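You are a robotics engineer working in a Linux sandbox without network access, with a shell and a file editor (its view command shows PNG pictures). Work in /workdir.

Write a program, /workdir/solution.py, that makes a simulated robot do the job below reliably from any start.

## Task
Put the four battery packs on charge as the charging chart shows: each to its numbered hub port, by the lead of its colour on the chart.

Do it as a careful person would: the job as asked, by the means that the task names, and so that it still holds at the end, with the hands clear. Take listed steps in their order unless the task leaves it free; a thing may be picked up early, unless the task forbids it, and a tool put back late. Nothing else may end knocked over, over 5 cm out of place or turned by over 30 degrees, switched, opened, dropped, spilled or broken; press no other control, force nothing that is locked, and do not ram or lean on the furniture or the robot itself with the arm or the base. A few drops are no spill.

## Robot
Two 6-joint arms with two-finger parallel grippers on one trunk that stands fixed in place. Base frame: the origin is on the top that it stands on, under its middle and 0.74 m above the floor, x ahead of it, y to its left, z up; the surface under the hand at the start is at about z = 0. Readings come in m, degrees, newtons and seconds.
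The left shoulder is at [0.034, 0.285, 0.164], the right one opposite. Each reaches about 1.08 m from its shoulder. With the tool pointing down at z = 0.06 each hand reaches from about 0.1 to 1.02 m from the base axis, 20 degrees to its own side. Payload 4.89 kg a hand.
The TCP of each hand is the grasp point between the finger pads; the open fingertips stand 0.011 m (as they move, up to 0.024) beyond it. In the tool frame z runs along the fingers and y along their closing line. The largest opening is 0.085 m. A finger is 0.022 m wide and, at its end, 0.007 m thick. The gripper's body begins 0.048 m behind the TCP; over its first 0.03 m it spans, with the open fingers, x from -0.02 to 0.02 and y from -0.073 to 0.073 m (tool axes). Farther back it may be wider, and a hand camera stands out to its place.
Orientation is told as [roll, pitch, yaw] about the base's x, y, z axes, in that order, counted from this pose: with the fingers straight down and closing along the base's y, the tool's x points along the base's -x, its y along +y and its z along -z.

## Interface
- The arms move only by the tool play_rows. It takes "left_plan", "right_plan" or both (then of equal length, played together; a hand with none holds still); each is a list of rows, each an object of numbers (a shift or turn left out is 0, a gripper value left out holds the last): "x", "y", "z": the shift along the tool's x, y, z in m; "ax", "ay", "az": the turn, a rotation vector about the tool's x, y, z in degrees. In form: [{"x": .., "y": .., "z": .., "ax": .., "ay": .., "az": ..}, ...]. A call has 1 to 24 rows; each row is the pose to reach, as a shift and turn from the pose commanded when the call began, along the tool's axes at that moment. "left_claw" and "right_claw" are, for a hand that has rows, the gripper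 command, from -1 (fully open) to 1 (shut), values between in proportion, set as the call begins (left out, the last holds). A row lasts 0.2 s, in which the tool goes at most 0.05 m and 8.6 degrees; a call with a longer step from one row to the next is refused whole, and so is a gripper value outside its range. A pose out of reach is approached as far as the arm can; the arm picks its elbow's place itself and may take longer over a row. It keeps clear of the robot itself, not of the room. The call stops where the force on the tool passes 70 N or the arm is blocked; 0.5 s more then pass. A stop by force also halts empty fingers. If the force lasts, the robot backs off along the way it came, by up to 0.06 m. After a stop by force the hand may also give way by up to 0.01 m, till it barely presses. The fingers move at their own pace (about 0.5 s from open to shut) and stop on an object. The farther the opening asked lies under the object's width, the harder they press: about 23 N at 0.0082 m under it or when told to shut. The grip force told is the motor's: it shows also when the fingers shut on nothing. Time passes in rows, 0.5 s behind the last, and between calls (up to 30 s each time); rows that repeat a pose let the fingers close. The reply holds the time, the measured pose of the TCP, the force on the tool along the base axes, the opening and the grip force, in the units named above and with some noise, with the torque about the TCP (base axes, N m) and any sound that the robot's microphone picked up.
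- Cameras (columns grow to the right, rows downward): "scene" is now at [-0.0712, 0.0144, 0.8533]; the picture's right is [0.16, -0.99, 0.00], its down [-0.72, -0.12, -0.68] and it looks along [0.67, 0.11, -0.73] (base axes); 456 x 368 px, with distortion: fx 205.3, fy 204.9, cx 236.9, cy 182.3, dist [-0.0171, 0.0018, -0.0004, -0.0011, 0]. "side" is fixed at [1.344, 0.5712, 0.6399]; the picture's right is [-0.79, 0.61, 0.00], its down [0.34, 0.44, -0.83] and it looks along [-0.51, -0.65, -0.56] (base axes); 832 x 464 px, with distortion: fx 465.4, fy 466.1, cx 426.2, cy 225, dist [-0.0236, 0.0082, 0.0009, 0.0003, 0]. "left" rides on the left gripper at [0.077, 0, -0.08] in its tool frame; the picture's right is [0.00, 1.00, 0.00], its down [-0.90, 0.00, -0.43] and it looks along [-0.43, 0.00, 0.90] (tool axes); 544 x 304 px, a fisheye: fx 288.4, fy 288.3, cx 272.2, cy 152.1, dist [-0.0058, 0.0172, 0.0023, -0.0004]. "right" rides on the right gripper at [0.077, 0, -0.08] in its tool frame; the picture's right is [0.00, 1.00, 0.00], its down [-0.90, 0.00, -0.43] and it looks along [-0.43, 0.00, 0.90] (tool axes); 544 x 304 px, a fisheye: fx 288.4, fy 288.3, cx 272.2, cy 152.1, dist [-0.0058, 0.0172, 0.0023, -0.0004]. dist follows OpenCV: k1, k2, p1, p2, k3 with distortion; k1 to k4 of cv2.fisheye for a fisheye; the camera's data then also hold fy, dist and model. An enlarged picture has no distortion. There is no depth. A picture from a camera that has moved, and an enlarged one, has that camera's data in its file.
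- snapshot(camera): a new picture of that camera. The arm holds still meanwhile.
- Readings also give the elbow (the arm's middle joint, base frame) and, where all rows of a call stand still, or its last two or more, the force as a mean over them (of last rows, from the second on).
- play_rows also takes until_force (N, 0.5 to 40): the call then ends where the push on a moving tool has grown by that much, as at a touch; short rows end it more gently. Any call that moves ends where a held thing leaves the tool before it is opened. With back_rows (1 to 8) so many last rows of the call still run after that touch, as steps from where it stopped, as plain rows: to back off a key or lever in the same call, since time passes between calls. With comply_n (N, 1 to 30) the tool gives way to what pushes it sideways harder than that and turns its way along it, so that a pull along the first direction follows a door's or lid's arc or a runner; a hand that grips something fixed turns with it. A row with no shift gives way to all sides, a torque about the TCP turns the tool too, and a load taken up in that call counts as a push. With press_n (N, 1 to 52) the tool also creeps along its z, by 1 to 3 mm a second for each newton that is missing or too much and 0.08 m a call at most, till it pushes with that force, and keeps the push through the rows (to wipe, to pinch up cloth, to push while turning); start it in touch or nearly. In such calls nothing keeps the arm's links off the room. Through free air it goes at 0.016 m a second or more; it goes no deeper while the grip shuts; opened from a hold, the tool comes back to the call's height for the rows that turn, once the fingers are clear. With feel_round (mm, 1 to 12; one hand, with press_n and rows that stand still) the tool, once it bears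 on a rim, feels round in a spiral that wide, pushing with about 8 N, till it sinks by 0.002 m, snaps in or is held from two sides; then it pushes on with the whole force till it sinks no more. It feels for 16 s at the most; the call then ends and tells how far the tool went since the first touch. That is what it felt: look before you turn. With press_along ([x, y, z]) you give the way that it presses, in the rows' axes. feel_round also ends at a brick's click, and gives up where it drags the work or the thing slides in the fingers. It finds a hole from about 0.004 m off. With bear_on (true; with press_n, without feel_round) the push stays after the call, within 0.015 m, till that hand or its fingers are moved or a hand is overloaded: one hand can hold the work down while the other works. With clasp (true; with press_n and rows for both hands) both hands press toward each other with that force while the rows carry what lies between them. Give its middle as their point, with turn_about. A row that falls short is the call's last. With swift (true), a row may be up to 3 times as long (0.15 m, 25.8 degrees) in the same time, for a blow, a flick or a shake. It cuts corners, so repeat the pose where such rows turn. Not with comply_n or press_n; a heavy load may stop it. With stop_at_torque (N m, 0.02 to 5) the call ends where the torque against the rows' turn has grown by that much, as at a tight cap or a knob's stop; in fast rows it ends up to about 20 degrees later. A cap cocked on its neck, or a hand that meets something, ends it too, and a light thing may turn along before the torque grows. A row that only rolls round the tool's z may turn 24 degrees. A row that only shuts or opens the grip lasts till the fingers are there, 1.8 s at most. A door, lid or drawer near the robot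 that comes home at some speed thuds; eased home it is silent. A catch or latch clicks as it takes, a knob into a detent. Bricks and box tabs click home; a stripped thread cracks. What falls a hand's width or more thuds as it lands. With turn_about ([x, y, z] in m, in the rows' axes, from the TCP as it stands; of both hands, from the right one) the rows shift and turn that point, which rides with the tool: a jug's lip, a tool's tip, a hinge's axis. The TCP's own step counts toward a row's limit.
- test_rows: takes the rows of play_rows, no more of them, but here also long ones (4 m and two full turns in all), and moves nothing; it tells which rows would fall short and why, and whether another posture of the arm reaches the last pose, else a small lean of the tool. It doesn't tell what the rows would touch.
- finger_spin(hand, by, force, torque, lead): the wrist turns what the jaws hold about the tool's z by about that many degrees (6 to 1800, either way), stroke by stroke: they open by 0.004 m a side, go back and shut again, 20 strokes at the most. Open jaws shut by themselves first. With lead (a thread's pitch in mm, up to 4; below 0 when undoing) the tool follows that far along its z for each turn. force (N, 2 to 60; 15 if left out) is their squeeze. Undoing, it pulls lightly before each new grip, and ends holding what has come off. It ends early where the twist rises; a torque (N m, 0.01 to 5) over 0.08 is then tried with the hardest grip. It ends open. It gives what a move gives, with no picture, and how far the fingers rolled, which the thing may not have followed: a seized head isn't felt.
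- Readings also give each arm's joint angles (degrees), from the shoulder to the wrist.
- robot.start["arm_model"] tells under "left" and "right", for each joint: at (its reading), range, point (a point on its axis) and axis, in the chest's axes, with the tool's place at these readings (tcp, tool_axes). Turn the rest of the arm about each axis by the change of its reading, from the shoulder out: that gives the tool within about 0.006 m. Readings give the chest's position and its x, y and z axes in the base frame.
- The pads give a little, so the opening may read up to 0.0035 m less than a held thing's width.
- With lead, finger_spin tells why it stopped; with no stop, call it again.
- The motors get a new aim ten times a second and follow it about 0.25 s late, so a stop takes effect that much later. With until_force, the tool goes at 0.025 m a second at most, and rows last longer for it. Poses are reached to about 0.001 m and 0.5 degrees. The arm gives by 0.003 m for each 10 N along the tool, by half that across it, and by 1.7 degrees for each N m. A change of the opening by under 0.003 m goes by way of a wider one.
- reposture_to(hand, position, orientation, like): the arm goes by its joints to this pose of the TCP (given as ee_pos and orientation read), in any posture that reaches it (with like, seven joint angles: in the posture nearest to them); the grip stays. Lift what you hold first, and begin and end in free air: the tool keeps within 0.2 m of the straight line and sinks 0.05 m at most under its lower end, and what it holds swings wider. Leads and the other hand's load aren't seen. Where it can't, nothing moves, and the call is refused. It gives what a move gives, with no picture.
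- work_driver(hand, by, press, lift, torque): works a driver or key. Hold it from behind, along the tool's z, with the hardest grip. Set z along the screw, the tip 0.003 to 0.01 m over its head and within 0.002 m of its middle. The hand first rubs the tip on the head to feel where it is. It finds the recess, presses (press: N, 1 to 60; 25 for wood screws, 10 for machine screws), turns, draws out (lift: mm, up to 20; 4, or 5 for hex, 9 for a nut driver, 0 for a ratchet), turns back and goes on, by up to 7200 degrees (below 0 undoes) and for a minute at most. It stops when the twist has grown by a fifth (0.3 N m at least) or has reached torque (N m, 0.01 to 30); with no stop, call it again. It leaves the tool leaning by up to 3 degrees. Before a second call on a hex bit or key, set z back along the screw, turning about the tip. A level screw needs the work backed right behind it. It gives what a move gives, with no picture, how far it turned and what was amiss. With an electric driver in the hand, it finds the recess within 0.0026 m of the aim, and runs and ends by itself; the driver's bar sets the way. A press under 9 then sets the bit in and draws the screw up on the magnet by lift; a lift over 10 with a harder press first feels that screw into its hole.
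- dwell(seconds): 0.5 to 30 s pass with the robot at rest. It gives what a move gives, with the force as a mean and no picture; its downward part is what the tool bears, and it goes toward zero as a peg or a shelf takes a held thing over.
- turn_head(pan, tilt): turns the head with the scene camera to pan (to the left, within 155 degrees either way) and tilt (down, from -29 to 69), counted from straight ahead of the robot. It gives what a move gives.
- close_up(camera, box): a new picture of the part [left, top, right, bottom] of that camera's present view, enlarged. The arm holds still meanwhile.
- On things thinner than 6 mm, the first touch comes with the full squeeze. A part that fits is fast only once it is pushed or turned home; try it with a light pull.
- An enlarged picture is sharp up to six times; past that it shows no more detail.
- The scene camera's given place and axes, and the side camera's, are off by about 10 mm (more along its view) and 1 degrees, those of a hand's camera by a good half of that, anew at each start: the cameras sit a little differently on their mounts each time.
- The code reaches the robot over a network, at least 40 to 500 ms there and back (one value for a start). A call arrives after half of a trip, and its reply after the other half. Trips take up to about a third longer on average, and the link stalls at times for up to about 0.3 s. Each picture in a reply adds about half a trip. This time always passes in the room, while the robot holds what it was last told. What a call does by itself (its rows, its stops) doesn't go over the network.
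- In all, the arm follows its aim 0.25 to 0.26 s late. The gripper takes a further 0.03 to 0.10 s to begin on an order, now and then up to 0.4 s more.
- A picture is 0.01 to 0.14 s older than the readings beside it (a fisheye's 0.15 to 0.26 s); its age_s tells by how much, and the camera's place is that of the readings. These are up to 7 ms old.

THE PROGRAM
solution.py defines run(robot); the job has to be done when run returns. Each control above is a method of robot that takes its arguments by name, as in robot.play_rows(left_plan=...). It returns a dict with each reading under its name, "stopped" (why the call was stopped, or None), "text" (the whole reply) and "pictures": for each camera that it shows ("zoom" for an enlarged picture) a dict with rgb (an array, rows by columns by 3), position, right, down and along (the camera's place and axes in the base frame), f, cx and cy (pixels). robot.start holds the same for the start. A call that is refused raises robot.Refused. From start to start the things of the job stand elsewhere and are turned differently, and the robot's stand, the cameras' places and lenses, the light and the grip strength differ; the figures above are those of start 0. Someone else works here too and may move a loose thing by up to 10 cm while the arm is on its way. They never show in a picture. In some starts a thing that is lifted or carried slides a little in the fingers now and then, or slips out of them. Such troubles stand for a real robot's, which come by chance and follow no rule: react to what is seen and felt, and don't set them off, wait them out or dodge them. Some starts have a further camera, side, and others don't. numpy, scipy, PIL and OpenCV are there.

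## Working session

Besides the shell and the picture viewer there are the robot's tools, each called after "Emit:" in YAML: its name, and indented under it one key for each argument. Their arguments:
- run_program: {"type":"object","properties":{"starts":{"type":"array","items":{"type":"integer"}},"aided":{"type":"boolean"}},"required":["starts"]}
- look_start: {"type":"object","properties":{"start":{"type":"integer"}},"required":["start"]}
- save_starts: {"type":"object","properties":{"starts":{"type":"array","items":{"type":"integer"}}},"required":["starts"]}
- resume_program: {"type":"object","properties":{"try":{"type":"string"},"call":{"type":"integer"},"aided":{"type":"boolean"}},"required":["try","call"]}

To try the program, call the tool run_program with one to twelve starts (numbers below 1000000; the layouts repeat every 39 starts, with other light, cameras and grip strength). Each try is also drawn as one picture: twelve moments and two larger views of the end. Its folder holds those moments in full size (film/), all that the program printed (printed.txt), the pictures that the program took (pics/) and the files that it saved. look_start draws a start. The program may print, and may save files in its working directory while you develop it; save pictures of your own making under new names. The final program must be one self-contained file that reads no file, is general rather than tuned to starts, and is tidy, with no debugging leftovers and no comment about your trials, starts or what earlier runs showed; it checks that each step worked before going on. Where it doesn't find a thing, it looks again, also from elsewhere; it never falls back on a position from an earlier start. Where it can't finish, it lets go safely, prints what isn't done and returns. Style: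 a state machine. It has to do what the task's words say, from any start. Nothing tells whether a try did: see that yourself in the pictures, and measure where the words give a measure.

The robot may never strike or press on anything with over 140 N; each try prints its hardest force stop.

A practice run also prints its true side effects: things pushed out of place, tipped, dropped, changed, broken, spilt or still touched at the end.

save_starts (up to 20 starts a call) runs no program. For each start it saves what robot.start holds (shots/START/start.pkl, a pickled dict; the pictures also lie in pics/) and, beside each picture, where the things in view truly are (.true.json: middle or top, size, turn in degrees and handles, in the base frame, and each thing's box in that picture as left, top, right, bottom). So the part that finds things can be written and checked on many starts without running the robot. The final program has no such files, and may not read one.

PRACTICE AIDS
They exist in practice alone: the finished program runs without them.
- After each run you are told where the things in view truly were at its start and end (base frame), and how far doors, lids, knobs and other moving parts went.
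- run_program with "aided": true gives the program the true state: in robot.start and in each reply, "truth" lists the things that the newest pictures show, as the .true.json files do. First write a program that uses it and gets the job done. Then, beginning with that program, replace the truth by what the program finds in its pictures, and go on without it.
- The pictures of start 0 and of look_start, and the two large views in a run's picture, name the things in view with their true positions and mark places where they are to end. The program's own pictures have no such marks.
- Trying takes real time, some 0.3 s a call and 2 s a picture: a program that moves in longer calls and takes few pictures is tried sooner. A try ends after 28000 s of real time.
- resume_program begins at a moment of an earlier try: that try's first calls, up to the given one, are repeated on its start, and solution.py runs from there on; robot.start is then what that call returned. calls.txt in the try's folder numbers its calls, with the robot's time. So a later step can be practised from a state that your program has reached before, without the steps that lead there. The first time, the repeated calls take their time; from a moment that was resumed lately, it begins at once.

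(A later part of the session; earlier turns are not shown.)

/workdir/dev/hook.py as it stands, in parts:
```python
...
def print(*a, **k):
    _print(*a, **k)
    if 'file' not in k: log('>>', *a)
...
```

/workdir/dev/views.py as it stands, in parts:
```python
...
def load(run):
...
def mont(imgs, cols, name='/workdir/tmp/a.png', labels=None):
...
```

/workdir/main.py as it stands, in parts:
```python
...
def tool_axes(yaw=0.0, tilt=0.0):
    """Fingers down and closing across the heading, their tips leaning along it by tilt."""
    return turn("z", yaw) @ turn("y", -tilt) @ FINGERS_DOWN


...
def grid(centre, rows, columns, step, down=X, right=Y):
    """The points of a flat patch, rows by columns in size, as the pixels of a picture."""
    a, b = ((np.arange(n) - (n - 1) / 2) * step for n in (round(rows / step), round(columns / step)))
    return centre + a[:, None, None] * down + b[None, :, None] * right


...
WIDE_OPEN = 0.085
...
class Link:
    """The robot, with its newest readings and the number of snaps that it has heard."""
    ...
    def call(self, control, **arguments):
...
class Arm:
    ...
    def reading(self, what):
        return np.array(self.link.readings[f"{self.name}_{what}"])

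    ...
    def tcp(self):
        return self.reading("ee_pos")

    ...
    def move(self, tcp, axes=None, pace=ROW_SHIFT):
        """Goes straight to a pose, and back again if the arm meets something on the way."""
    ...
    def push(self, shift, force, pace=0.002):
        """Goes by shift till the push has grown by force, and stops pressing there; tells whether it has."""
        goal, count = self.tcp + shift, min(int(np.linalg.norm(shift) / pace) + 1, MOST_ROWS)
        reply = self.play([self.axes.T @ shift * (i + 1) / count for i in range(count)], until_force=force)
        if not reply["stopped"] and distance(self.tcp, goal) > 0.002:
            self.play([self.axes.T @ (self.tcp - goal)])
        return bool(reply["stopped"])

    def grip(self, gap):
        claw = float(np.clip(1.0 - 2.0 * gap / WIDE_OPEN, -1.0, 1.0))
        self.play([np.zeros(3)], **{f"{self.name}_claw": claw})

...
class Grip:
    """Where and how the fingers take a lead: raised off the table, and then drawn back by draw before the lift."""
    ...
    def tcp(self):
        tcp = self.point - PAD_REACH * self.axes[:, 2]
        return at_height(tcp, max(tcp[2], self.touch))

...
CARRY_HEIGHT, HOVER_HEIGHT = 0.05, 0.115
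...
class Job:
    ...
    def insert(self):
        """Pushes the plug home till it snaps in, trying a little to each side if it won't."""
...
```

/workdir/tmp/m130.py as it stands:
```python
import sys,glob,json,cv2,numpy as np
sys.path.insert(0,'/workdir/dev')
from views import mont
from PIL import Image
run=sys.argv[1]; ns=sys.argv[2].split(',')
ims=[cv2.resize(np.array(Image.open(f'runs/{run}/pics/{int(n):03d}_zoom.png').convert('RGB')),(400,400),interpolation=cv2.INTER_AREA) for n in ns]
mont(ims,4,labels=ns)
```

View /workdir/tmp/a.png

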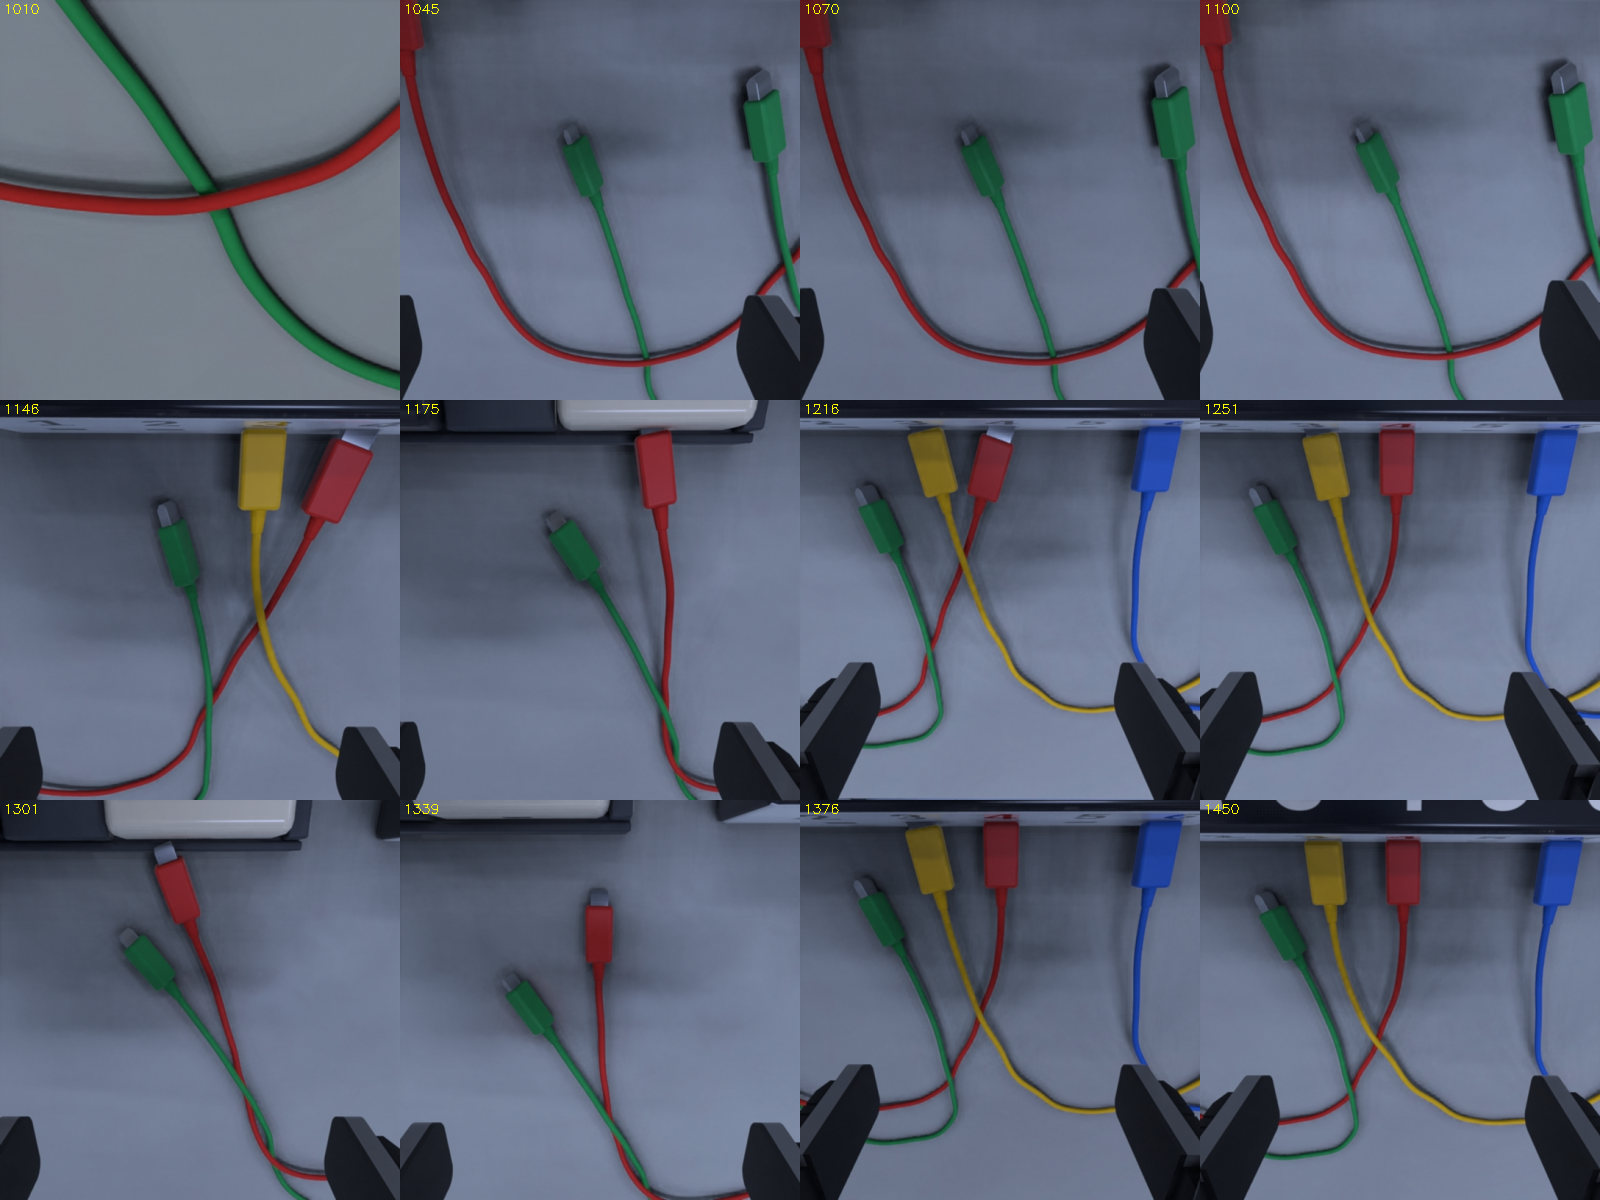

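```bash
cd /workdir && cat > dev/tops.py <<'EOF'
"""tops.py RUN lo hi: the overviews of a run without hook logs, rectified from its pics"""
import sys,glob,json,os,cv2,numpy as np
sys.path.insert(0,'/workdir/dev')
from views import mont
from main import grid
from PIL import Image
run=sys.argv[1]; lo,hi=map(int,sys.argv[2:4])
ns=sorted(int(os.path.basename(f).split('_')[0]) for f in glob.glob(f'/workdir/runs/{run}/pics/*_zoom.png'))
def top(n,P):
    j=json.load(open(f'/workdir/runs/{run}/pics/{n:03d}_zoom.json')); im=np.array(Image.open(f'/workdir/runs/{run}/pics/{n:03d}_zoom.png').convert('RGB'))
    d=P-j['position']; z=d@j['along']; uv=np.stack([d@j['right']/z*j['f']+j['cx'], d@j['down']/z*j['f']+j['cy']],-1).astype(np.float32)
    return cv2.remap(im,uv,None,cv2.INTER_LINEAR)
P=grid(np.array([.885,float(os.environ.get('Y',-.04)),.0045]),.35,float(os.environ.get('W',.9)),.001)
ims=[];lab=[];s=float(os.environ.get('S',.6))
for n in ns:
    if n+1 in ns and lo<=n<=hi and n-3 not in ns:
        ims.append(cv2.resize(np.maximum(top(n,P),top(n+1,P)),None,fx=s,fy=s,interpolation=cv2.INTER_AREA)); lab.append(n)
mont(ims,int(os.environ.get('C',3)),labels=lab); print(lab)
EOF
python dev/tops.py 025_start130 0 800
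```

```text
[104, 149, 193, 236, 272, 298, 329, 365, 404, 441, 486, 524, 561, 601, 639, 669, 698, 728, 773]
```

View /workdir/tmp/a.png

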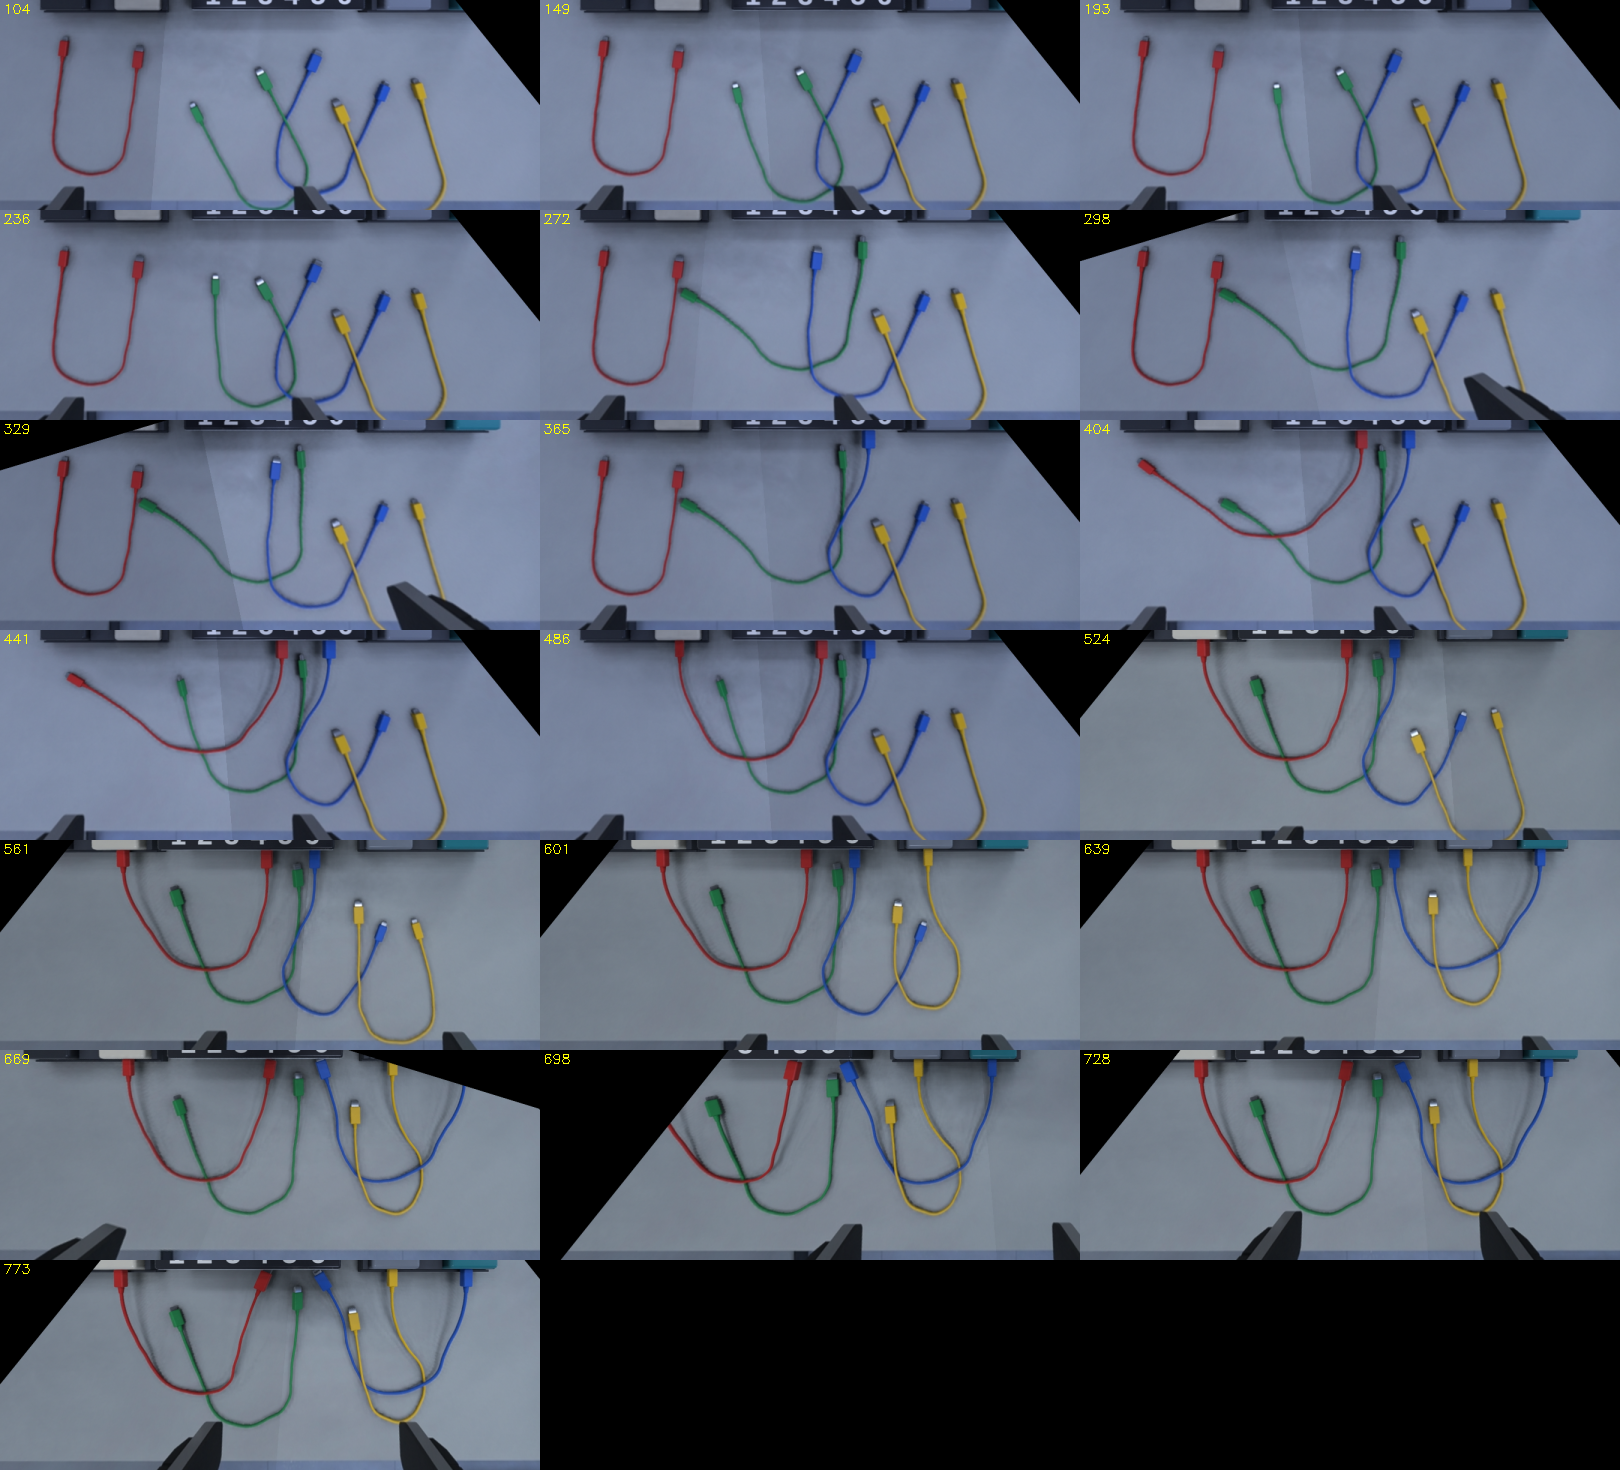

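```bash
cd /workdir && python tmp/m130.py 025_start130 126,170,214,241,244,247,251,276,279,283,309,340; for n in 126 170 214 251 283 309 340; do cat runs/025_start130/pics/${n}_zoom.json | cut -c1-45; echo; done; sed -n 225,275p runs/025_start130/calls.txt | tr '\n' ';'
```

```text
{"position": [0.816, -0.1629, 0.192], "right"

{"position": [0.7844, -0.1575, 0.1914], "righ

{"position": [0.7895, -0.1583, 0.1947], "righ

{"position": [0.7628, -0.0498, 0.196], "right

{"position": [0.7249, 0.0446, 0.1797], "right

{"position": [0.7253, 0.0459, 0.1805], "right

{"position": [0.739, -0.0313, 0.1952], "right

225 452.6 s play_rows;226 453.7 s play_rows;227 455.2 s play_rows;228 456.9 s play_rows;229 460.0 s play_rows;230 461.1 s play_rows;231 462.8 s play_rows;232 464.0 s play_rows;233 464.9 s play_rows;234 465.9 s play_rows;235 466.8 s play_rows;236 469.0 s play_rows;237 470.2 s dwell;238 470.4 s close_up;239 470.6 s close_up;240 476.1 s play_rows;241 477.2 s dwell;242 477.4 s close_up;243 478.8 s play_rows;244 480.0 s dwell;245 480.1 s close_up;246 499.0 s play_rows;247 500.2 s dwell;248 500.4 s close_up;249 507.7 s play_rows;250 509.0 s play_rows;251 509.8 s play_rows;252 513.0 s play_rows;253 513.9 s play_rows;254 515.0 s play_rows;255 516.0 s play_rows;256 517.7 s play_rows;257 518.9 s play_rows;258 519.8 s play_rows;259 520.9 s play_rows;260 521.7 s play_rows;261 523.6 s play_rows;262 524.8 s dwell;263 524.9 s close_up;264 525.1 s close_up;265 531.6 s play_rows;266 532.8 s dwell;267 532.9 s close_up;268 534.3 s play_rows;269 535.5 s dwell;270 535.6 s close_up;271 552.4 s play_rows;272 553.5 s dwell;273 553.7 s close_up;274 563.3 s play_rows;275 564.6 s play_rows;
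```

View /workdir/tmp/a.png

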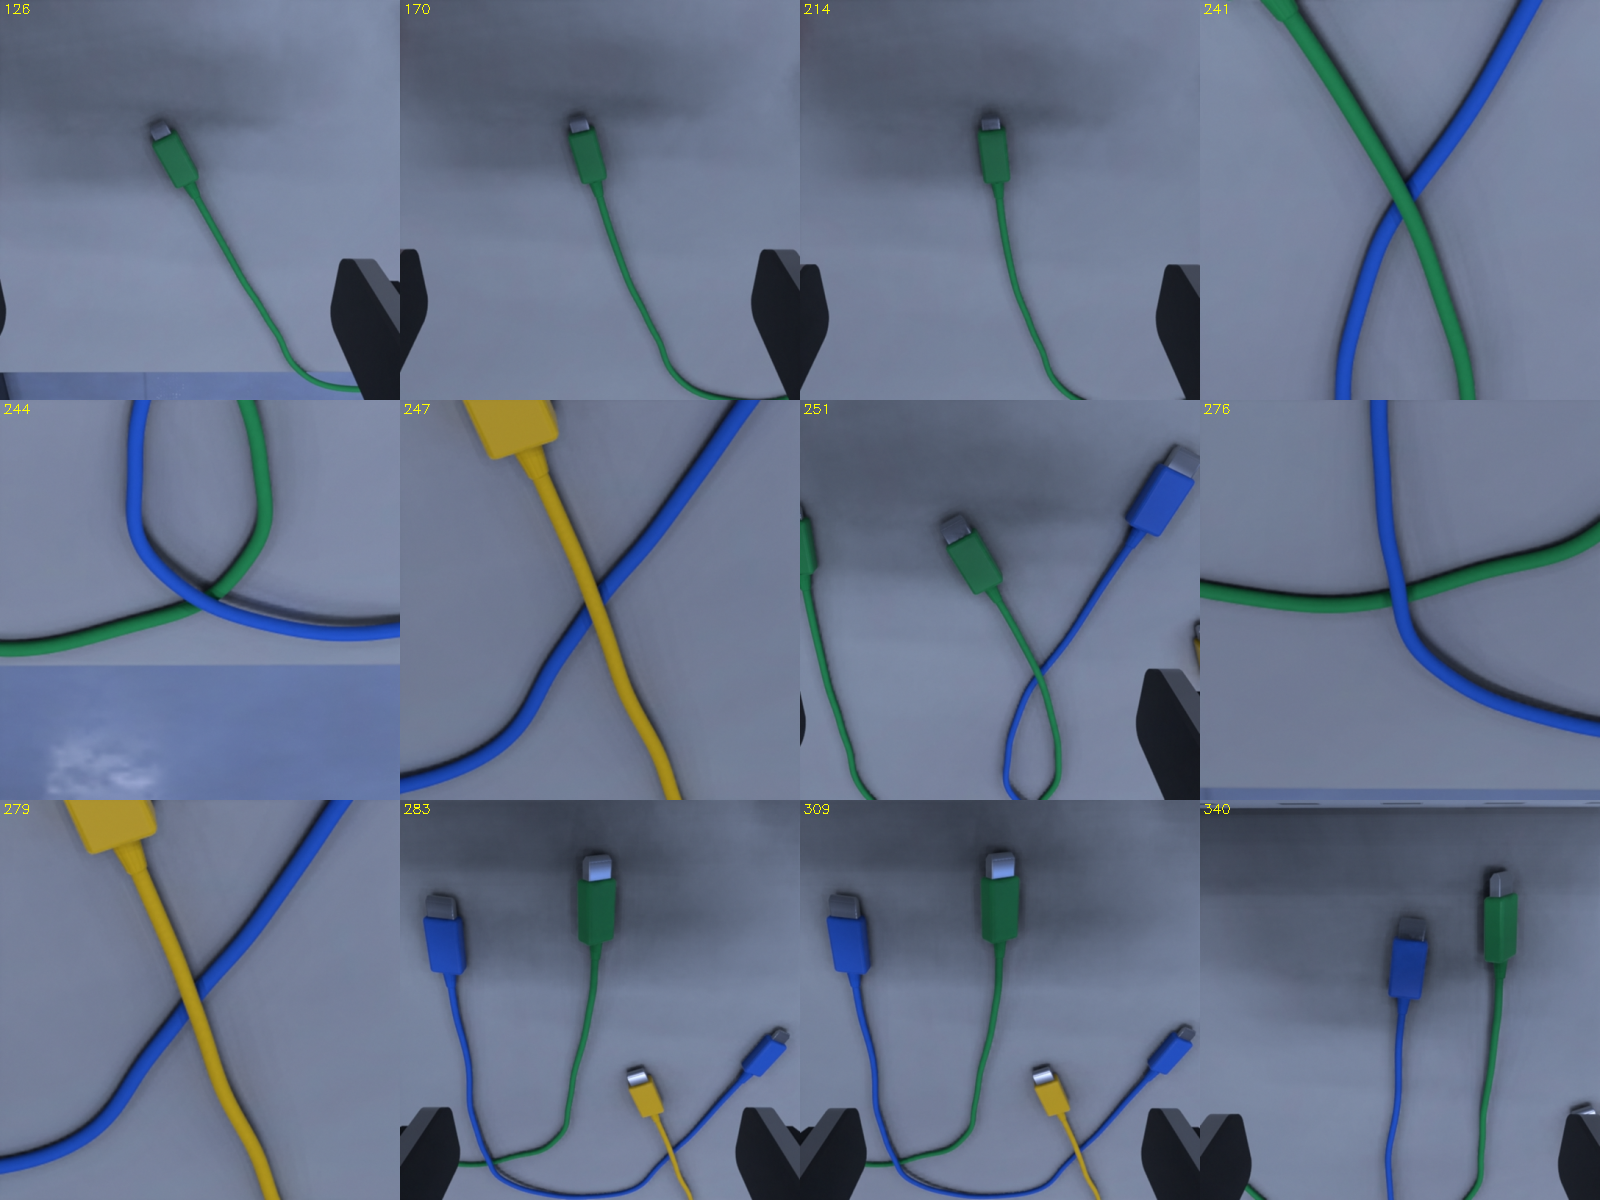

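```bash
cd /workdir && sed -n 214,238p runs/025_start130/calls.txt | tr '\n' ';'; cat runs/025_start130/pics/000_side.json; cat > solution.py <<'EOF'
import numpy as np
def run(robot):
    s = robot.start
    print({k: s[k] for k in s if k.startswith('right_') and 'joint' not in k})
    r = robot.snapshot(camera="side")
    p = r["pictures"]["side"]
    d = np.array([0.87, -0.05, 0.01]) - p["position"]; z = d @ p["along"]
    u, v = d @ p["right"] / z * p["f"] + p["cx"], d @ p["down"] / z * p["f"] + p["cy"]
    r = robot.close_up(camera="side", box=[int(u - 110), int(v - 75), int(u + 110), int(v + 75)])
    for t in r["truth"]:
        if "green" in t["name"] or "blue" in t["name"]: print(t)
    robot.snapshot(camera="right")
EOF
```

```text
214 411.2 s dwell;215 411.4 s close_up;216 436.0 s play_rows;217 437.2 s dwell;218 437.3 s close_up;219 444.7 s play_rows;220 446.2 s play_rows;221 447.1 s play_rows;222 448.0 s play_rows;223 450.7 s play_rows;224 451.6 s play_rows;225 452.6 s play_rows;226 453.7 s play_rows;227 455.2 s play_rows;228 456.9 s play_rows;229 460.0 s play_rows;230 461.1 s play_rows;231 462.8 s play_rows;232 464.0 s play_rows;233 464.9 s play_rows;234 465.9 s play_rows;235 466.8 s play_rows;236 469.0 s play_rows;237 470.2 s dwell;238 470.4 s close_up;{"position": [1.2469, 0.7446, 0.3525], "right": [-0.8901, 0.4557, 0.0], "down": [0.1102, 0.2153, -0.9703], "along": [-0.4422, -0.8637, -0.2419], "f": 617.0, "cx": 426.2, "cy": 225.0, "fy": 617.9, "dist": [-0.0236, 0.0082, 0.0009, 0.0003, 0], "model": "radial", "age_s": 0.131}
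```

Emit:
resume_program:
  try: "025_start130"
  call: 228
  aided: true

```text
start 130: the program ran to its end; ended at 455 s after 3 calls; force stops 0; side effects: sb leaflet was pushed out of place; cs lead green large is still touched; picture: runs/026_start130/film.png
truly, at the start (base frame, m): green lead middle [0.984, -0.049, 0.003]; large green plug middle [0.847, -0.05, 0.005], turned 117.0 degrees; small green plug middle [0.902, -0.16, 0.004], turned 117.0 degrees; red lead middle [0.925, -0.336, 0.002]; large red plug middle [0.811, -0.258, 0.005], turned 82.0 degrees; small red plug middle [0.794, -0.381, 0.004], turned 82.0 degrees; yellow lead middle [0.998, 0.18, 0.003]; large yellow plug middle [0.9, 0.076, 0.005], turned 112.0 degrees; small yellow plug middle [0.864, 0.204, 0.004], turned 107.0 degrees; blue lead middle [0.955, 0.038, 0.003]; large blue plug middle [0.817, 0.03, 0.005], turned 66.0 degrees; small blue plug middle [0.867, 0.144, 0.004], turned 67.0 degrees; charging chart middle [0.461, -0.05, 0.133], turned 90.0 degrees; battery pack middle [0.66, -0.25, 0.028], turned 90.0 degrees; battery pack middle [0.66, 0.15, 0.028], turned 90.0 degrees; battery pack middle [0.66, -0.36, 0.028], turned 90.0 degrees
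truly, at the end (base frame, m): green lead middle [0.927, -0.038, 0.011]; large green plug middle [0.779, 0.04, 0.04], turned 90.0 degrees; small green plug middle [0.838, -0.131, 0.004], turned 91.0 degrees; red lead middle [0.925, -0.336, 0.002]; large red plug middle [0.811, -0.258, 0.005], turned 82.0 degrees; small red plug middle [0.794, -0.381, 0.004], turned 82.0 degrees; yellow lead middle [0.998, 0.18, 0.003]; large yellow plug middle [0.9, 0.076, 0.005], turned 112.0 degrees; small yellow plug middle [0.864, 0.204, 0.004], turned 107.0 degrees; blue lead middle [0.955, 0.038, 0.003]; large blue plug middle [0.817, 0.03, 0.005], turned 66.0 degrees; small blue plug middle [0.867, 0.144, 0.004], turned 67.0 degrees; battery pack middle [0.66, 0.15, 0.028], turned 90.0 degrees; battery pack middle [0.66, 0.26, 0.028], turned 90.0 degrees; battery pack middle [0.66, -0.25, 0.028], turned 90.0 degrees; charging chart middle [0.461, -0.05, 0.133], turned 90.0 degrees
truly, parts that move: brown snack box left back ear turns from 90 (shut) to 0 (open) degrees: 0 at the start, 0 to 0 on the way, 0 at the end; brown snack box left side turns from 90 (shut) to 0 (open) degrees: 0 at the start, 0 to 0 on the way, 0 at the end; brown snack box left front ear turns from 90 (shut) to 0 (open) degrees: -0 at the start, -0 to -0 on the way, -0 at the end
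{'right_ee_pos': [0.7828, 0.0398, 0.0612], 'right_orientation': [0.0, -10.2, -0.2], 'right_wrist_force': [0.3, -0.8, -0.6], 'right_ft_torque': [-0.01, 0.02, 0.0], 'right_finger_gap': 0.016, 'right_finger_force': 35.1, 'right_elbow': [0.3682, -0.2707, 0.4169]}
{'name': 'green lead', 'centre': [0.927, -0.038, 0.011], 'corners': [[1.0, -0.083, 0.002], [0.955, 0.018, 0.006], [0.8, 0.04, 0.04], [0.857, -0.13, 0.004]], 'top_z': 0.04}
{'name': 'large green plug', 'centre': [0.779, 0.04, 0.04], 'size': [0.016, 0.009, 0.046], 'yaw': 89.0, 'tilt': 90, 'foot_top_z': [0.035, 0.044]}
{'name': 'small green plug', 'centre': [0.838, -0.131, 0.004], 'size': [0.013, 0.009, 0.042], 'yaw': 91.0, 'tilt': 90, 'foot_top_z': [0.0, 0.009]}
{'name': 'blue lead', 'centre': [0.955, 0.038, 0.003], 'corners': [[1.025, 0.062, 0.002], [0.884, 0.136, 0.004], [0.836, 0.022, 0.005], [0.999, -0.026, 0.006]], 'top_z': 0.006}
{'name': 'large blue plug', 'centre': [0.817, 0.03, 0.005], 'size': [0.016, 0.009, 0.046], 'yaw': 66.0, 'tilt': 90, 'foot_top_z': [0.0, 0.009]}
{'name': 'small blue plug', 'centre': [0.867, 0.144, 0.004], 'size': [0.013, 0.009, 0.042], 'yaw': 67.0, 'tilt': 90, 'foot_top_z': [0.0, 0.009]}
```

```bash
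cd /workdir && cat main.py > solution.py; cat >> solution.py <<'EOF'


def run(robot):
    np.set_printoptions(precision=4, suppress=True)
    link = Link(robot)
    arm = Arm.__new__(Arm); arm.link, arm.name, arm.side = link, "right", -1
    def show(tag):
        print(tag, "tcp", arm.tcp, "gap", arm.gap, "F", arm.reading("wrist_force"), [l for l in link.readings["text"].split("\n") if "heard" in l or "stop" in l])
        r = robot.close_up(camera="side", box=[330, 170, 560, 330])
        for t in r["truth"]:
            if t["name"] in ("large green plug", "small green plug", "large blue plug"): print("    ", t["name"], t["centre"], t["yaw"], t["foot_top_z"])
    show("start")
    touch = Grip(X, 0, 10, 0.016).touch
    arm.push((touch - 0.004 - arm.tcp[2]) * Z, 3, pace=0.003); show("down")
    arm.grip(arm.gap + 0.008); show("loosen")
    arm.push(0.016 * Z, 6, pace=0.004); show("up")
    arm.grip(WIDE_OPEN); show("wide")
    arm.move(arm.tcp + 0.015 * Z); show("up2")
    arm.move(np.array([arm.tcp[0], arm.tcp[1], HOVER_HEIGHT])); show("hover")
EOF
```

```text
(no output)
```

Emit:
resume_program:
  try: "025_start130"
  call: 228
  aided: true

```text
start 130: the program ran to its end; ended at 465 s after 13 calls; force stops 0; side effects: sb leaflet was pushed out of place; picture: runs/027_start130/film.png
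truly, at the start (base frame, m): green lead middle [0.984, -0.049, 0.003]; large green plug middle [0.847, -0.05, 0.005], turned 117.0 degrees; small green plug middle [0.902, -0.16, 0.004], turned 117.0 degrees; red lead middle [0.925, -0.336, 0.002]; large red plug middle [0.811, -0.258, 0.005], turned 82.0 degrees; small red plug middle [0.794, -0.381, 0.004], turned 82.0 degrees; yellow lead middle [0.998, 0.18, 0.003]; large yellow plug middle [0.9, 0.076, 0.005], turned 112.0 degrees; small yellow plug middle [0.864, 0.204, 0.004], turned 107.0 degrees; blue lead middle [0.955, 0.038, 0.003]; large blue plug middle [0.817, 0.03, 0.005], turned 66.0 degrees; small blue plug middle [0.867, 0.144, 0.004], turned 67.0 degrees; charging chart middle [0.461, -0.05, 0.133], turned 90.0 degrees; battery pack middle [0.66, -0.25, 0.028], turned 90.0 degrees; battery pack middle [0.66, 0.15, 0.028], turned 90.0 degrees; battery pack middle [0.66, -0.36, 0.028], turned 90.0 degrees
truly, at the end (base frame, m): green lead middle [0.928, -0.037, 0.004]; large green plug middle [0.779, 0.042, 0.007], turned 86.0 degrees; small green plug middle [0.838, -0.131, 0.004], turned 91.0 degrees; red lead middle [0.925, -0.336, 0.002]; large red plug middle [0.811, -0.258, 0.005], turned 82.0 degrees; small red plug middle [0.794, -0.381, 0.004], turned 82.0 degrees; yellow lead middle [0.998, 0.18, 0.003]; large yellow plug middle [0.9, 0.076, 0.005], turned 112.0 degrees; small yellow plug middle [0.864, 0.204, 0.004], turned 107.0 degrees; blue lead middle [0.955, 0.038, 0.003]; large blue plug middle [0.817, 0.03, 0.005], turned 66.0 degrees; small blue plug middle [0.867, 0.144, 0.004], turned 67.0 degrees; battery pack middle [0.66, 0.15, 0.028], turned 90.0 degrees; battery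 pack middle [0.66, 0.26, 0.028], turned 90.0 degrees; battery pack middle [0.66, -0.25, 0.028], turned 90.0 degrees; charging chart middle [0.461, -0.05, 0.133], turned 90.0 degrees
start tcp [0.7828 0.0398 0.0612] gap 0.016 F [ 0.3 -0.8 -0.6] []
     large green plug [0.779, 0.04, 0.039] 89.0 [0.035, 0.044]
     small green plug [0.838, -0.131, 0.004] 91.0 [0.0, 0.009]
     large blue plug [0.817, 0.03, 0.005] 66.0 [0.0, 0.009]
down tcp [0.7829 0.0419 0.0312] gap 0.016 F [-0.4  0.3  1.1] ["stopped in row 13 (right hand): the force on the tool changed by as much as was asked; the commanded pose now lies on the row's line, as far along as the tool got"]
     large green plug [0.779, 0.042, 0.01] 90.0 [0.005, 0.015]
     small green plug [0.838, -0.131, 0.004] 91.0 [0.0, 0.009]
     large blue plug [0.817, 0.03, 0.005] 66.0 [0.0, 0.01]
loosen tcp [0.7828 0.0417 0.0309] gap 0.0241 F [-0.9 -0.5 -0.8] []
     large green plug [0.779, 0.042, 0.007] 86.0 [-0.002, 0.016]
     small green plug [0.838, -0.131, 0.004] 91.0 [0.0, 0.009]
     large blue plug [0.817, 0.03, 0.005] 66.0 [0.0, 0.009]
up tcp [0.783  0.0414 0.0456] gap 0.0241 F [-0.3 -0.1  0.8] []
     large green plug [0.779, 0.042, 0.007] 86.0 [-0.002, 0.016]
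     small green plug [0.838, -0.131, 0.004] 91.0 [0.0, 0.009]
     large blue plug [0.817, 0.03, 0.005] 66.0 [0.0, 0.009]
wide tcp [0.783  0.0414 0.0454] gap 0.0851 F [-0.4 -0.4  0.4] []
     large green plug [0.779, 0.042, 0.007] 86.0 [-0.002, 0.016]
     small green plug [0.838, -0.131, 0.004] 91.0 [0.0, 0.009]
     large blue plug [0.817, 0.03, 0.005] 66.0 [0.0, 0.009]
up2 tcp [0.7819 0.0402 0.0619] gap 0.0851 F [-0.7  0.2 -0.2] []
     large green plug [0.779, 0.042, 0.007] 86.0 [-0.002, 0.016]
     small green plug [0.838, -0.131, 0.004] 91.0 [0.0, 0.009]
     large blue plug [0.817, 0.03, 0.005] 66.0 [0.0, 0.009]
hover tcp [0.7829 0.0397 0.1159] gap 0.0851 F [0.  0.3 0.5] []
     large green plug [0.779, 0.042, 0.007] 86.0 [-0.002, 0.016]
     small green plug [0.838, -0.131, 0.004] 91.0 [0.0, 0.009]
     large blue plug [0.817, 0.03, 0.005] 66.0 [0.0, 0.009]
```

```bash
cd /workdir && cat > solution.py <<'EOF'
import numpy as np
def run(robot):
    s = robot.start
    print({k: s[k] for k in s if k.startswith('right_') and 'joint' not in k}, s["stopped"], [l for l in s["text"].split("\n") if "heard" in l])
    r = robot.close_up(camera="side", box=[330, 170, 560, 330])
    for t in r["truth"]:
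        if "green" in t["name"] or "blue" in t["name"]: print(t)
    robot.snapshot(camera="right")
EOF
```

```text
(no output)
```

Emit:
resume_program:
  try: "025_start130"
  call: 230
  aided: true

```text
start 130: the program ran to its end; ended at 459 s after 2 calls; force stops 0; side effects: sb leaflet was pushed out of place; picture: runs/028_start130/film.png
truly, at the start (base frame, m): green lead middle [0.984, -0.049, 0.003]; large green plug middle [0.847, -0.05, 0.005], turned 117.0 degrees; small green plug middle [0.902, -0.16, 0.004], turned 117.0 degrees; red lead middle [0.925, -0.336, 0.002]; large red plug middle [0.811, -0.258, 0.005], turned 82.0 degrees; small red plug middle [0.794, -0.381, 0.004], turned 82.0 degrees; yellow lead middle [0.998, 0.18, 0.003]; large yellow plug middle [0.9, 0.076, 0.005], turned 112.0 degrees; small yellow plug middle [0.864, 0.204, 0.004], turned 107.0 degrees; blue lead middle [0.955, 0.038, 0.003]; large blue plug middle [0.817, 0.03, 0.005], turned 66.0 degrees; small blue plug middle [0.867, 0.144, 0.004], turned 67.0 degrees; charging chart middle [0.461, -0.05, 0.133], turned 90.0 degrees; battery pack middle [0.66, -0.25, 0.028], turned 90.0 degrees; battery pack middle [0.66, 0.15, 0.028], turned 90.0 degrees; battery pack middle [0.66, -0.36, 0.028], turned 90.0 degrees
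truly, at the end (base frame, m): green lead middle [0.928, -0.036, 0.004]; large green plug middle [0.78, 0.043, 0.007], turned 86.0 degrees; small green plug middle [0.838, -0.131, 0.004], turned 91.0 degrees; red lead middle [0.925, -0.336, 0.002]; large red plug middle [0.811, -0.258, 0.005], turned 82.0 degrees; small red plug middle [0.794, -0.381, 0.004], turned 82.0 degrees; yellow lead middle [0.998, 0.18, 0.003]; large yellow plug middle [0.9, 0.076, 0.005], turned 112.0 degrees; small yellow plug middle [0.864, 0.204, 0.004], turned 107.0 degrees; blue lead middle [0.955, 0.038, 0.003]; large blue plug middle [0.817, 0.03, 0.005], turned 66.0 degrees; small blue plug middle [0.867, 0.144, 0.004], turned 67.0 degrees; battery pack middle [0.66, 0.15, 0.028], turned 90.0 degrees; battery pack middle [0.66, 0.26, 0.028], turned 90.0 degrees; battery pack middle [0.66, -0.25, 0.028], turned 90.0 degrees; charging chart middle [0.461, -0.05, 0.133], turned 90.0 degrees
{'right_ee_pos': [0.7831, 0.041, 0.0307], 'right_orientation': [0.1, -10.2, -0.1], 'right_wrist_force': [-0.1, 0.8, 0.1], 'right_mean force': [-0.02, 0.27, 0.37], 'right_ft_torque': [0.0, 0.01, -0.01], 'right_finger_gap': 0.024, 'right_finger_force': 0.0, 'right_elbow': [0.3729, -0.2648, 0.4031]} None []
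{'name': 'green lead', 'centre': [0.928, -0.036, 0.004], 'corners': [[1.0, -0.082, 0.002], [0.959, 0.021, 0.002], [0.8, 0.042, 0.011], [0.857, -0.13, 0.004]], 'top_z': 0.012}
{'name': 'large green plug', 'centre': [0.78, 0.043, 0.007], 'size': [0.016, 0.009, 0.046], 'yaw': 86.0, 'tilt': 80, 'foot_top_z': [-0.002, 0.016]}
{'name': 'small green plug', 'centre': [0.838, -0.131, 0.004], 'size': [0.013, 0.009, 0.042], 'yaw': 91.0, 'tilt': 90, 'foot_top_z': [0.0, 0.009]}
{'name': 'blue lead', 'centre': [0.955, 0.038, 0.003], 'corners': [[1.025, 0.063, 0.002], [0.884, 0.136, 0.004], [0.836, 0.022, 0.005], [1.0, -0.025, 0.006]], 'top_z': 0.006}
{'name': 'large blue plug', 'centre': [0.817, 0.03, 0.005], 'size': [0.016, 0.009, 0.046], 'yaw': 66.0, 'tilt': 90, 'foot_top_z': [0.0, 0.009]}
{'name': 'small blue plug', 'centre': [0.867, 0.144, 0.004], 'size': [0.013, 0.009, 0.042], 'yaw': 67.0, 'tilt': 90, 'foot_top_z': [0.0, 0.009]}
```

Emit:
resume_program:
  try: "025_start130"
  call: 233
  aided: true

```text
start 130: the program ran to its end; ended at 462 s after 2 calls; force stops 0; side effects: sb leaflet was pushed out of place; picture: runs/029_start130/film.png
truly, at the start (base frame, m): green lead middle [0.984, -0.049, 0.003]; large green plug middle [0.847, -0.05, 0.005], turned 117.0 degrees; small green plug middle [0.902, -0.16, 0.004], turned 117.0 degrees; red lead middle [0.925, -0.336, 0.002]; large red plug middle [0.811, -0.258, 0.005], turned 82.0 degrees; small red plug middle [0.794, -0.381, 0.004], turned 82.0 degrees; yellow lead middle [0.998, 0.18, 0.003]; large yellow plug middle [0.9, 0.076, 0.005], turned 112.0 degrees; small yellow plug middle [0.864, 0.204, 0.004], turned 107.0 degrees; blue lead middle [0.955, 0.038, 0.003]; large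 blue plug middle [0.817, 0.03, 0.005], turned 66.0 degrees; small blue plug middle [0.867, 0.144, 0.004], turned 67.0 degrees; charging chart middle [0.461, -0.05, 0.133], turned 90.0 degrees; battery pack middle [0.66, -0.25, 0.028], turned 90.0 degrees; battery pack middle [0.66, 0.15, 0.028], turned 90.0 degrees; battery pack middle [0.66, -0.36, 0.028], turned 90.0 degrees
truly, at the end (base frame, m): green lead middle [0.928, -0.036, 0.004]; large green plug middle [0.78, 0.043, 0.007], turned 86.0 degrees; small green plug middle [0.838, -0.131, 0.004], turned 91.0 degrees; red lead middle [0.925, -0.336, 0.002]; large red plug middle [0.811, -0.258, 0.005], turned 82.0 degrees; small red plug middle [0.794, -0.381, 0.004], turned 82.0 degrees; yellow lead middle [0.998, 0.18, 0.003]; large yellow plug middle [0.9, 0.076, 0.005], turned 112.0 degrees; small yellow plug middle [0.864, 0.204, 0.004], turned 107.0 degrees; blue lead middle [0.955, 0.038, 0.003]; large blue plug middle [0.817, 0.03, 0.005], turned 66.0 degrees; small blue plug middle [0.867, 0.144, 0.004], turned 67.0 degrees; battery pack middle [0.66, 0.15, 0.028], turned 90.0 degrees; battery pack middle [0.66, 0.26, 0.028], turned 90.0 degrees; battery pack middle [0.66, -0.25, 0.028], turned 90.0 degrees; charging chart middle [0.461, -0.05, 0.133], turned 90.0 degrees
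{'right_ee_pos': [0.782, 0.041, 0.0617], 'right_orientation': [0.1, -10.2, -0.1], 'right_wrist_force': [0.4, -0.8, -0.7], 'right_ft_torque': [0.0, 0.03, 0.0], 'right_finger_gap': 0.0852, 'right_finger_force': 0.0, 'right_elbow': [0.3696, -0.2708, 0.4163]} None []
{'name': 'green lead', 'centre': [0.928, -0.036, 0.004], 'corners': [[1.0, -0.082, 0.002], [0.959, 0.021, 0.002], [0.8, 0.042, 0.011], [0.857, -0.13, 0.004]], 'top_z': 0.012}
{'name': 'large green plug', 'centre': [0.78, 0.043, 0.007], 'size': [0.016, 0.009, 0.046], 'yaw': 86.0, 'tilt': 80, 'foot_top_z': [-0.002, 0.016]}
{'name': 'small green plug', 'centre': [0.838, -0.131, 0.004], 'size': [0.013, 0.009, 0.042], 'yaw': 91.0, 'tilt': 90, 'foot_top_z': [0.0, 0.009]}
{'name': 'blue lead', 'centre': [0.955, 0.038, 0.003], 'corners': [[1.025, 0.063, 0.002], [0.884, 0.136, 0.004], [0.836, 0.022, 0.005], [1.0, -0.025, 0.006]], 'top_z': 0.006}
{'name': 'large blue plug', 'centre': [0.817, 0.03, 0.005], 'size': [0.016, 0.009, 0.046], 'yaw': 66.0, 'tilt': 90, 'foot_top_z': [0.0, 0.009]}
{'name': 'small blue plug', 'centre': [0.867, 0.144, 0.004], 'size': [0.013, 0.009, 0.042], 'yaw': 67.0, 'tilt': 90, 'foot_top_z': [0.0, 0.009]}
```

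```bash
cd /workdir && cat main.py > solution.py; cat >> solution.py <<'EOF'


def run(robot):
    np.set_printoptions(precision=4, suppress=True)
    link = Link(robot)
    arm = Arm.__new__(Arm); arm.link, arm.name, arm.side = link, "right", -1
    def show(tag):
        print(tag, link.readings["time_s"], "tcp", arm.tcp, [l for l in link.readings["text"].split("\n") if "heard" in l or "stop" in l])
        r = robot.close_up(camera="side", box=[330, 170, 560, 330])
        print("    ", [(t["name"][:7], t["centre"], t["yaw"], t["foot_top_z"]) for t in r["truth"] if t["name"] in ("large green plug", "small green plug", "large blue plug")])
    arm.move(np.array([arm.tcp[0], arm.tcp[1], HOVER_HEIGHT]))
    arm.grip(WIDE_OPEN)
    arm.move(np.array([0.81, -0.17, 0.26]), tool_axes(0, 5))
    link.call("dwell", seconds=0.5); show("overview")
    link.call("dwell", seconds=10); show("later")
EOF
```

```text
(no output)
```

Emit:
resume_program:
  try: "025_start130"
  call: 233
  aided: true

```text
start 130: the program ran to its end; ended at 478 s after 7 calls; force stops 0; side effects: sb leaflet was pushed out of place; picture: runs/030_start130/film.png
truly, at the start (base frame, m): green lead middle [0.984, -0.049, 0.003]; large green plug middle [0.847, -0.05, 0.005], turned 117.0 degrees; small green plug middle [0.902, -0.16, 0.004], turned 117.0 degrees; red lead middle [0.925, -0.336, 0.002]; large red plug middle [0.811, -0.258, 0.005], turned 82.0 degrees; small red plug middle [0.794, -0.381, 0.004], turned 82.0 degrees; yellow lead middle [0.998, 0.18, 0.003]; large yellow plug middle [0.9, 0.076, 0.005], turned 112.0 degrees; small yellow plug middle [0.864, 0.204, 0.004], turned 107.0 degrees; blue lead middle [0.955, 0.038, 0.003]; large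 blue plug middle [0.817, 0.03, 0.005], turned 66.0 degrees; small blue plug middle [0.867, 0.144, 0.004], turned 67.0 degrees; charging chart middle [0.461, -0.05, 0.133], turned 90.0 degrees; battery pack middle [0.66, -0.25, 0.028], turned 90.0 degrees; battery pack middle [0.66, 0.15, 0.028], turned 90.0 degrees; battery pack middle [0.66, -0.36, 0.028], turned 90.0 degrees
truly, at the end (base frame, m): green lead middle [0.928, -0.036, 0.004]; large green plug middle [0.78, 0.043, 0.007], turned 86.0 degrees; small green plug middle [0.838, -0.131, 0.004], turned 91.0 degrees; red lead middle [0.925, -0.336, 0.002]; large red plug middle [0.811, -0.258, 0.005], turned 82.0 degrees; small red plug middle [0.794, -0.381, 0.004], turned 82.0 degrees; yellow lead middle [0.998, 0.18, 0.003]; large yellow plug middle [0.9, 0.076, 0.005], turned 112.0 degrees; small yellow plug middle [0.864, 0.204, 0.004], turned 107.0 degrees; blue lead middle [0.955, 0.038, 0.003]; large blue plug middle [0.817, 0.03, 0.005], turned 66.0 degrees; small blue plug middle [0.867, 0.144, 0.004], turned 67.0 degrees; battery pack middle [0.66, -0.25, 0.028], turned 90.0 degrees; battery pack middle [0.66, -0.36, 0.028], turned 90.0 degrees; battery pack middle [0.66, 0.26, 0.028], turned 90.0 degrees; charging chart middle [0.461, -0.05, 0.133], turned 90.0 degrees
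overview 467.1 tcp [ 0.8091 -0.1691  0.2593] []
     [('large g', [0.78, 0.043, 0.007], 86.0, [-0.002, 0.016]), ('small g', [0.838, -0.131, 0.004], 91.0, [0.0, 0.009]), ('large b', [0.817, 0.03, 0.005], 66.0, [0.0, 0.009])]
later 477.9 tcp [ 0.8091 -0.1691  0.2593] []
     [('large g', [0.78, 0.043, 0.007], 86.0, [-0.002, 0.016]), ('small g', [0.838, -0.131, 0.004], 91.0, [0.0, 0.009]), ('large b', [0.817, 0.03, 0.005], 66.0, [0.0, 0.009])]
```

```bash
cd /workdir && cat > solution.py <<'EOF'
import numpy as np
def run(robot):
    s = robot.start
    print({k: s[k] for k in s if k.startswith('right_') and 'joint' not in k}, s["stopped"], [l for l in s["text"].split("\n") if "heard" in l])
    r = robot.close_up(camera="side", box=[330, 170, 560, 330])
    for t in r["truth"]:
        if "green" in t["name"] or "blue" in t["name"]: print(t)
    robot.snapshot(camera="right")
EOF
```

```text
(no output)
```

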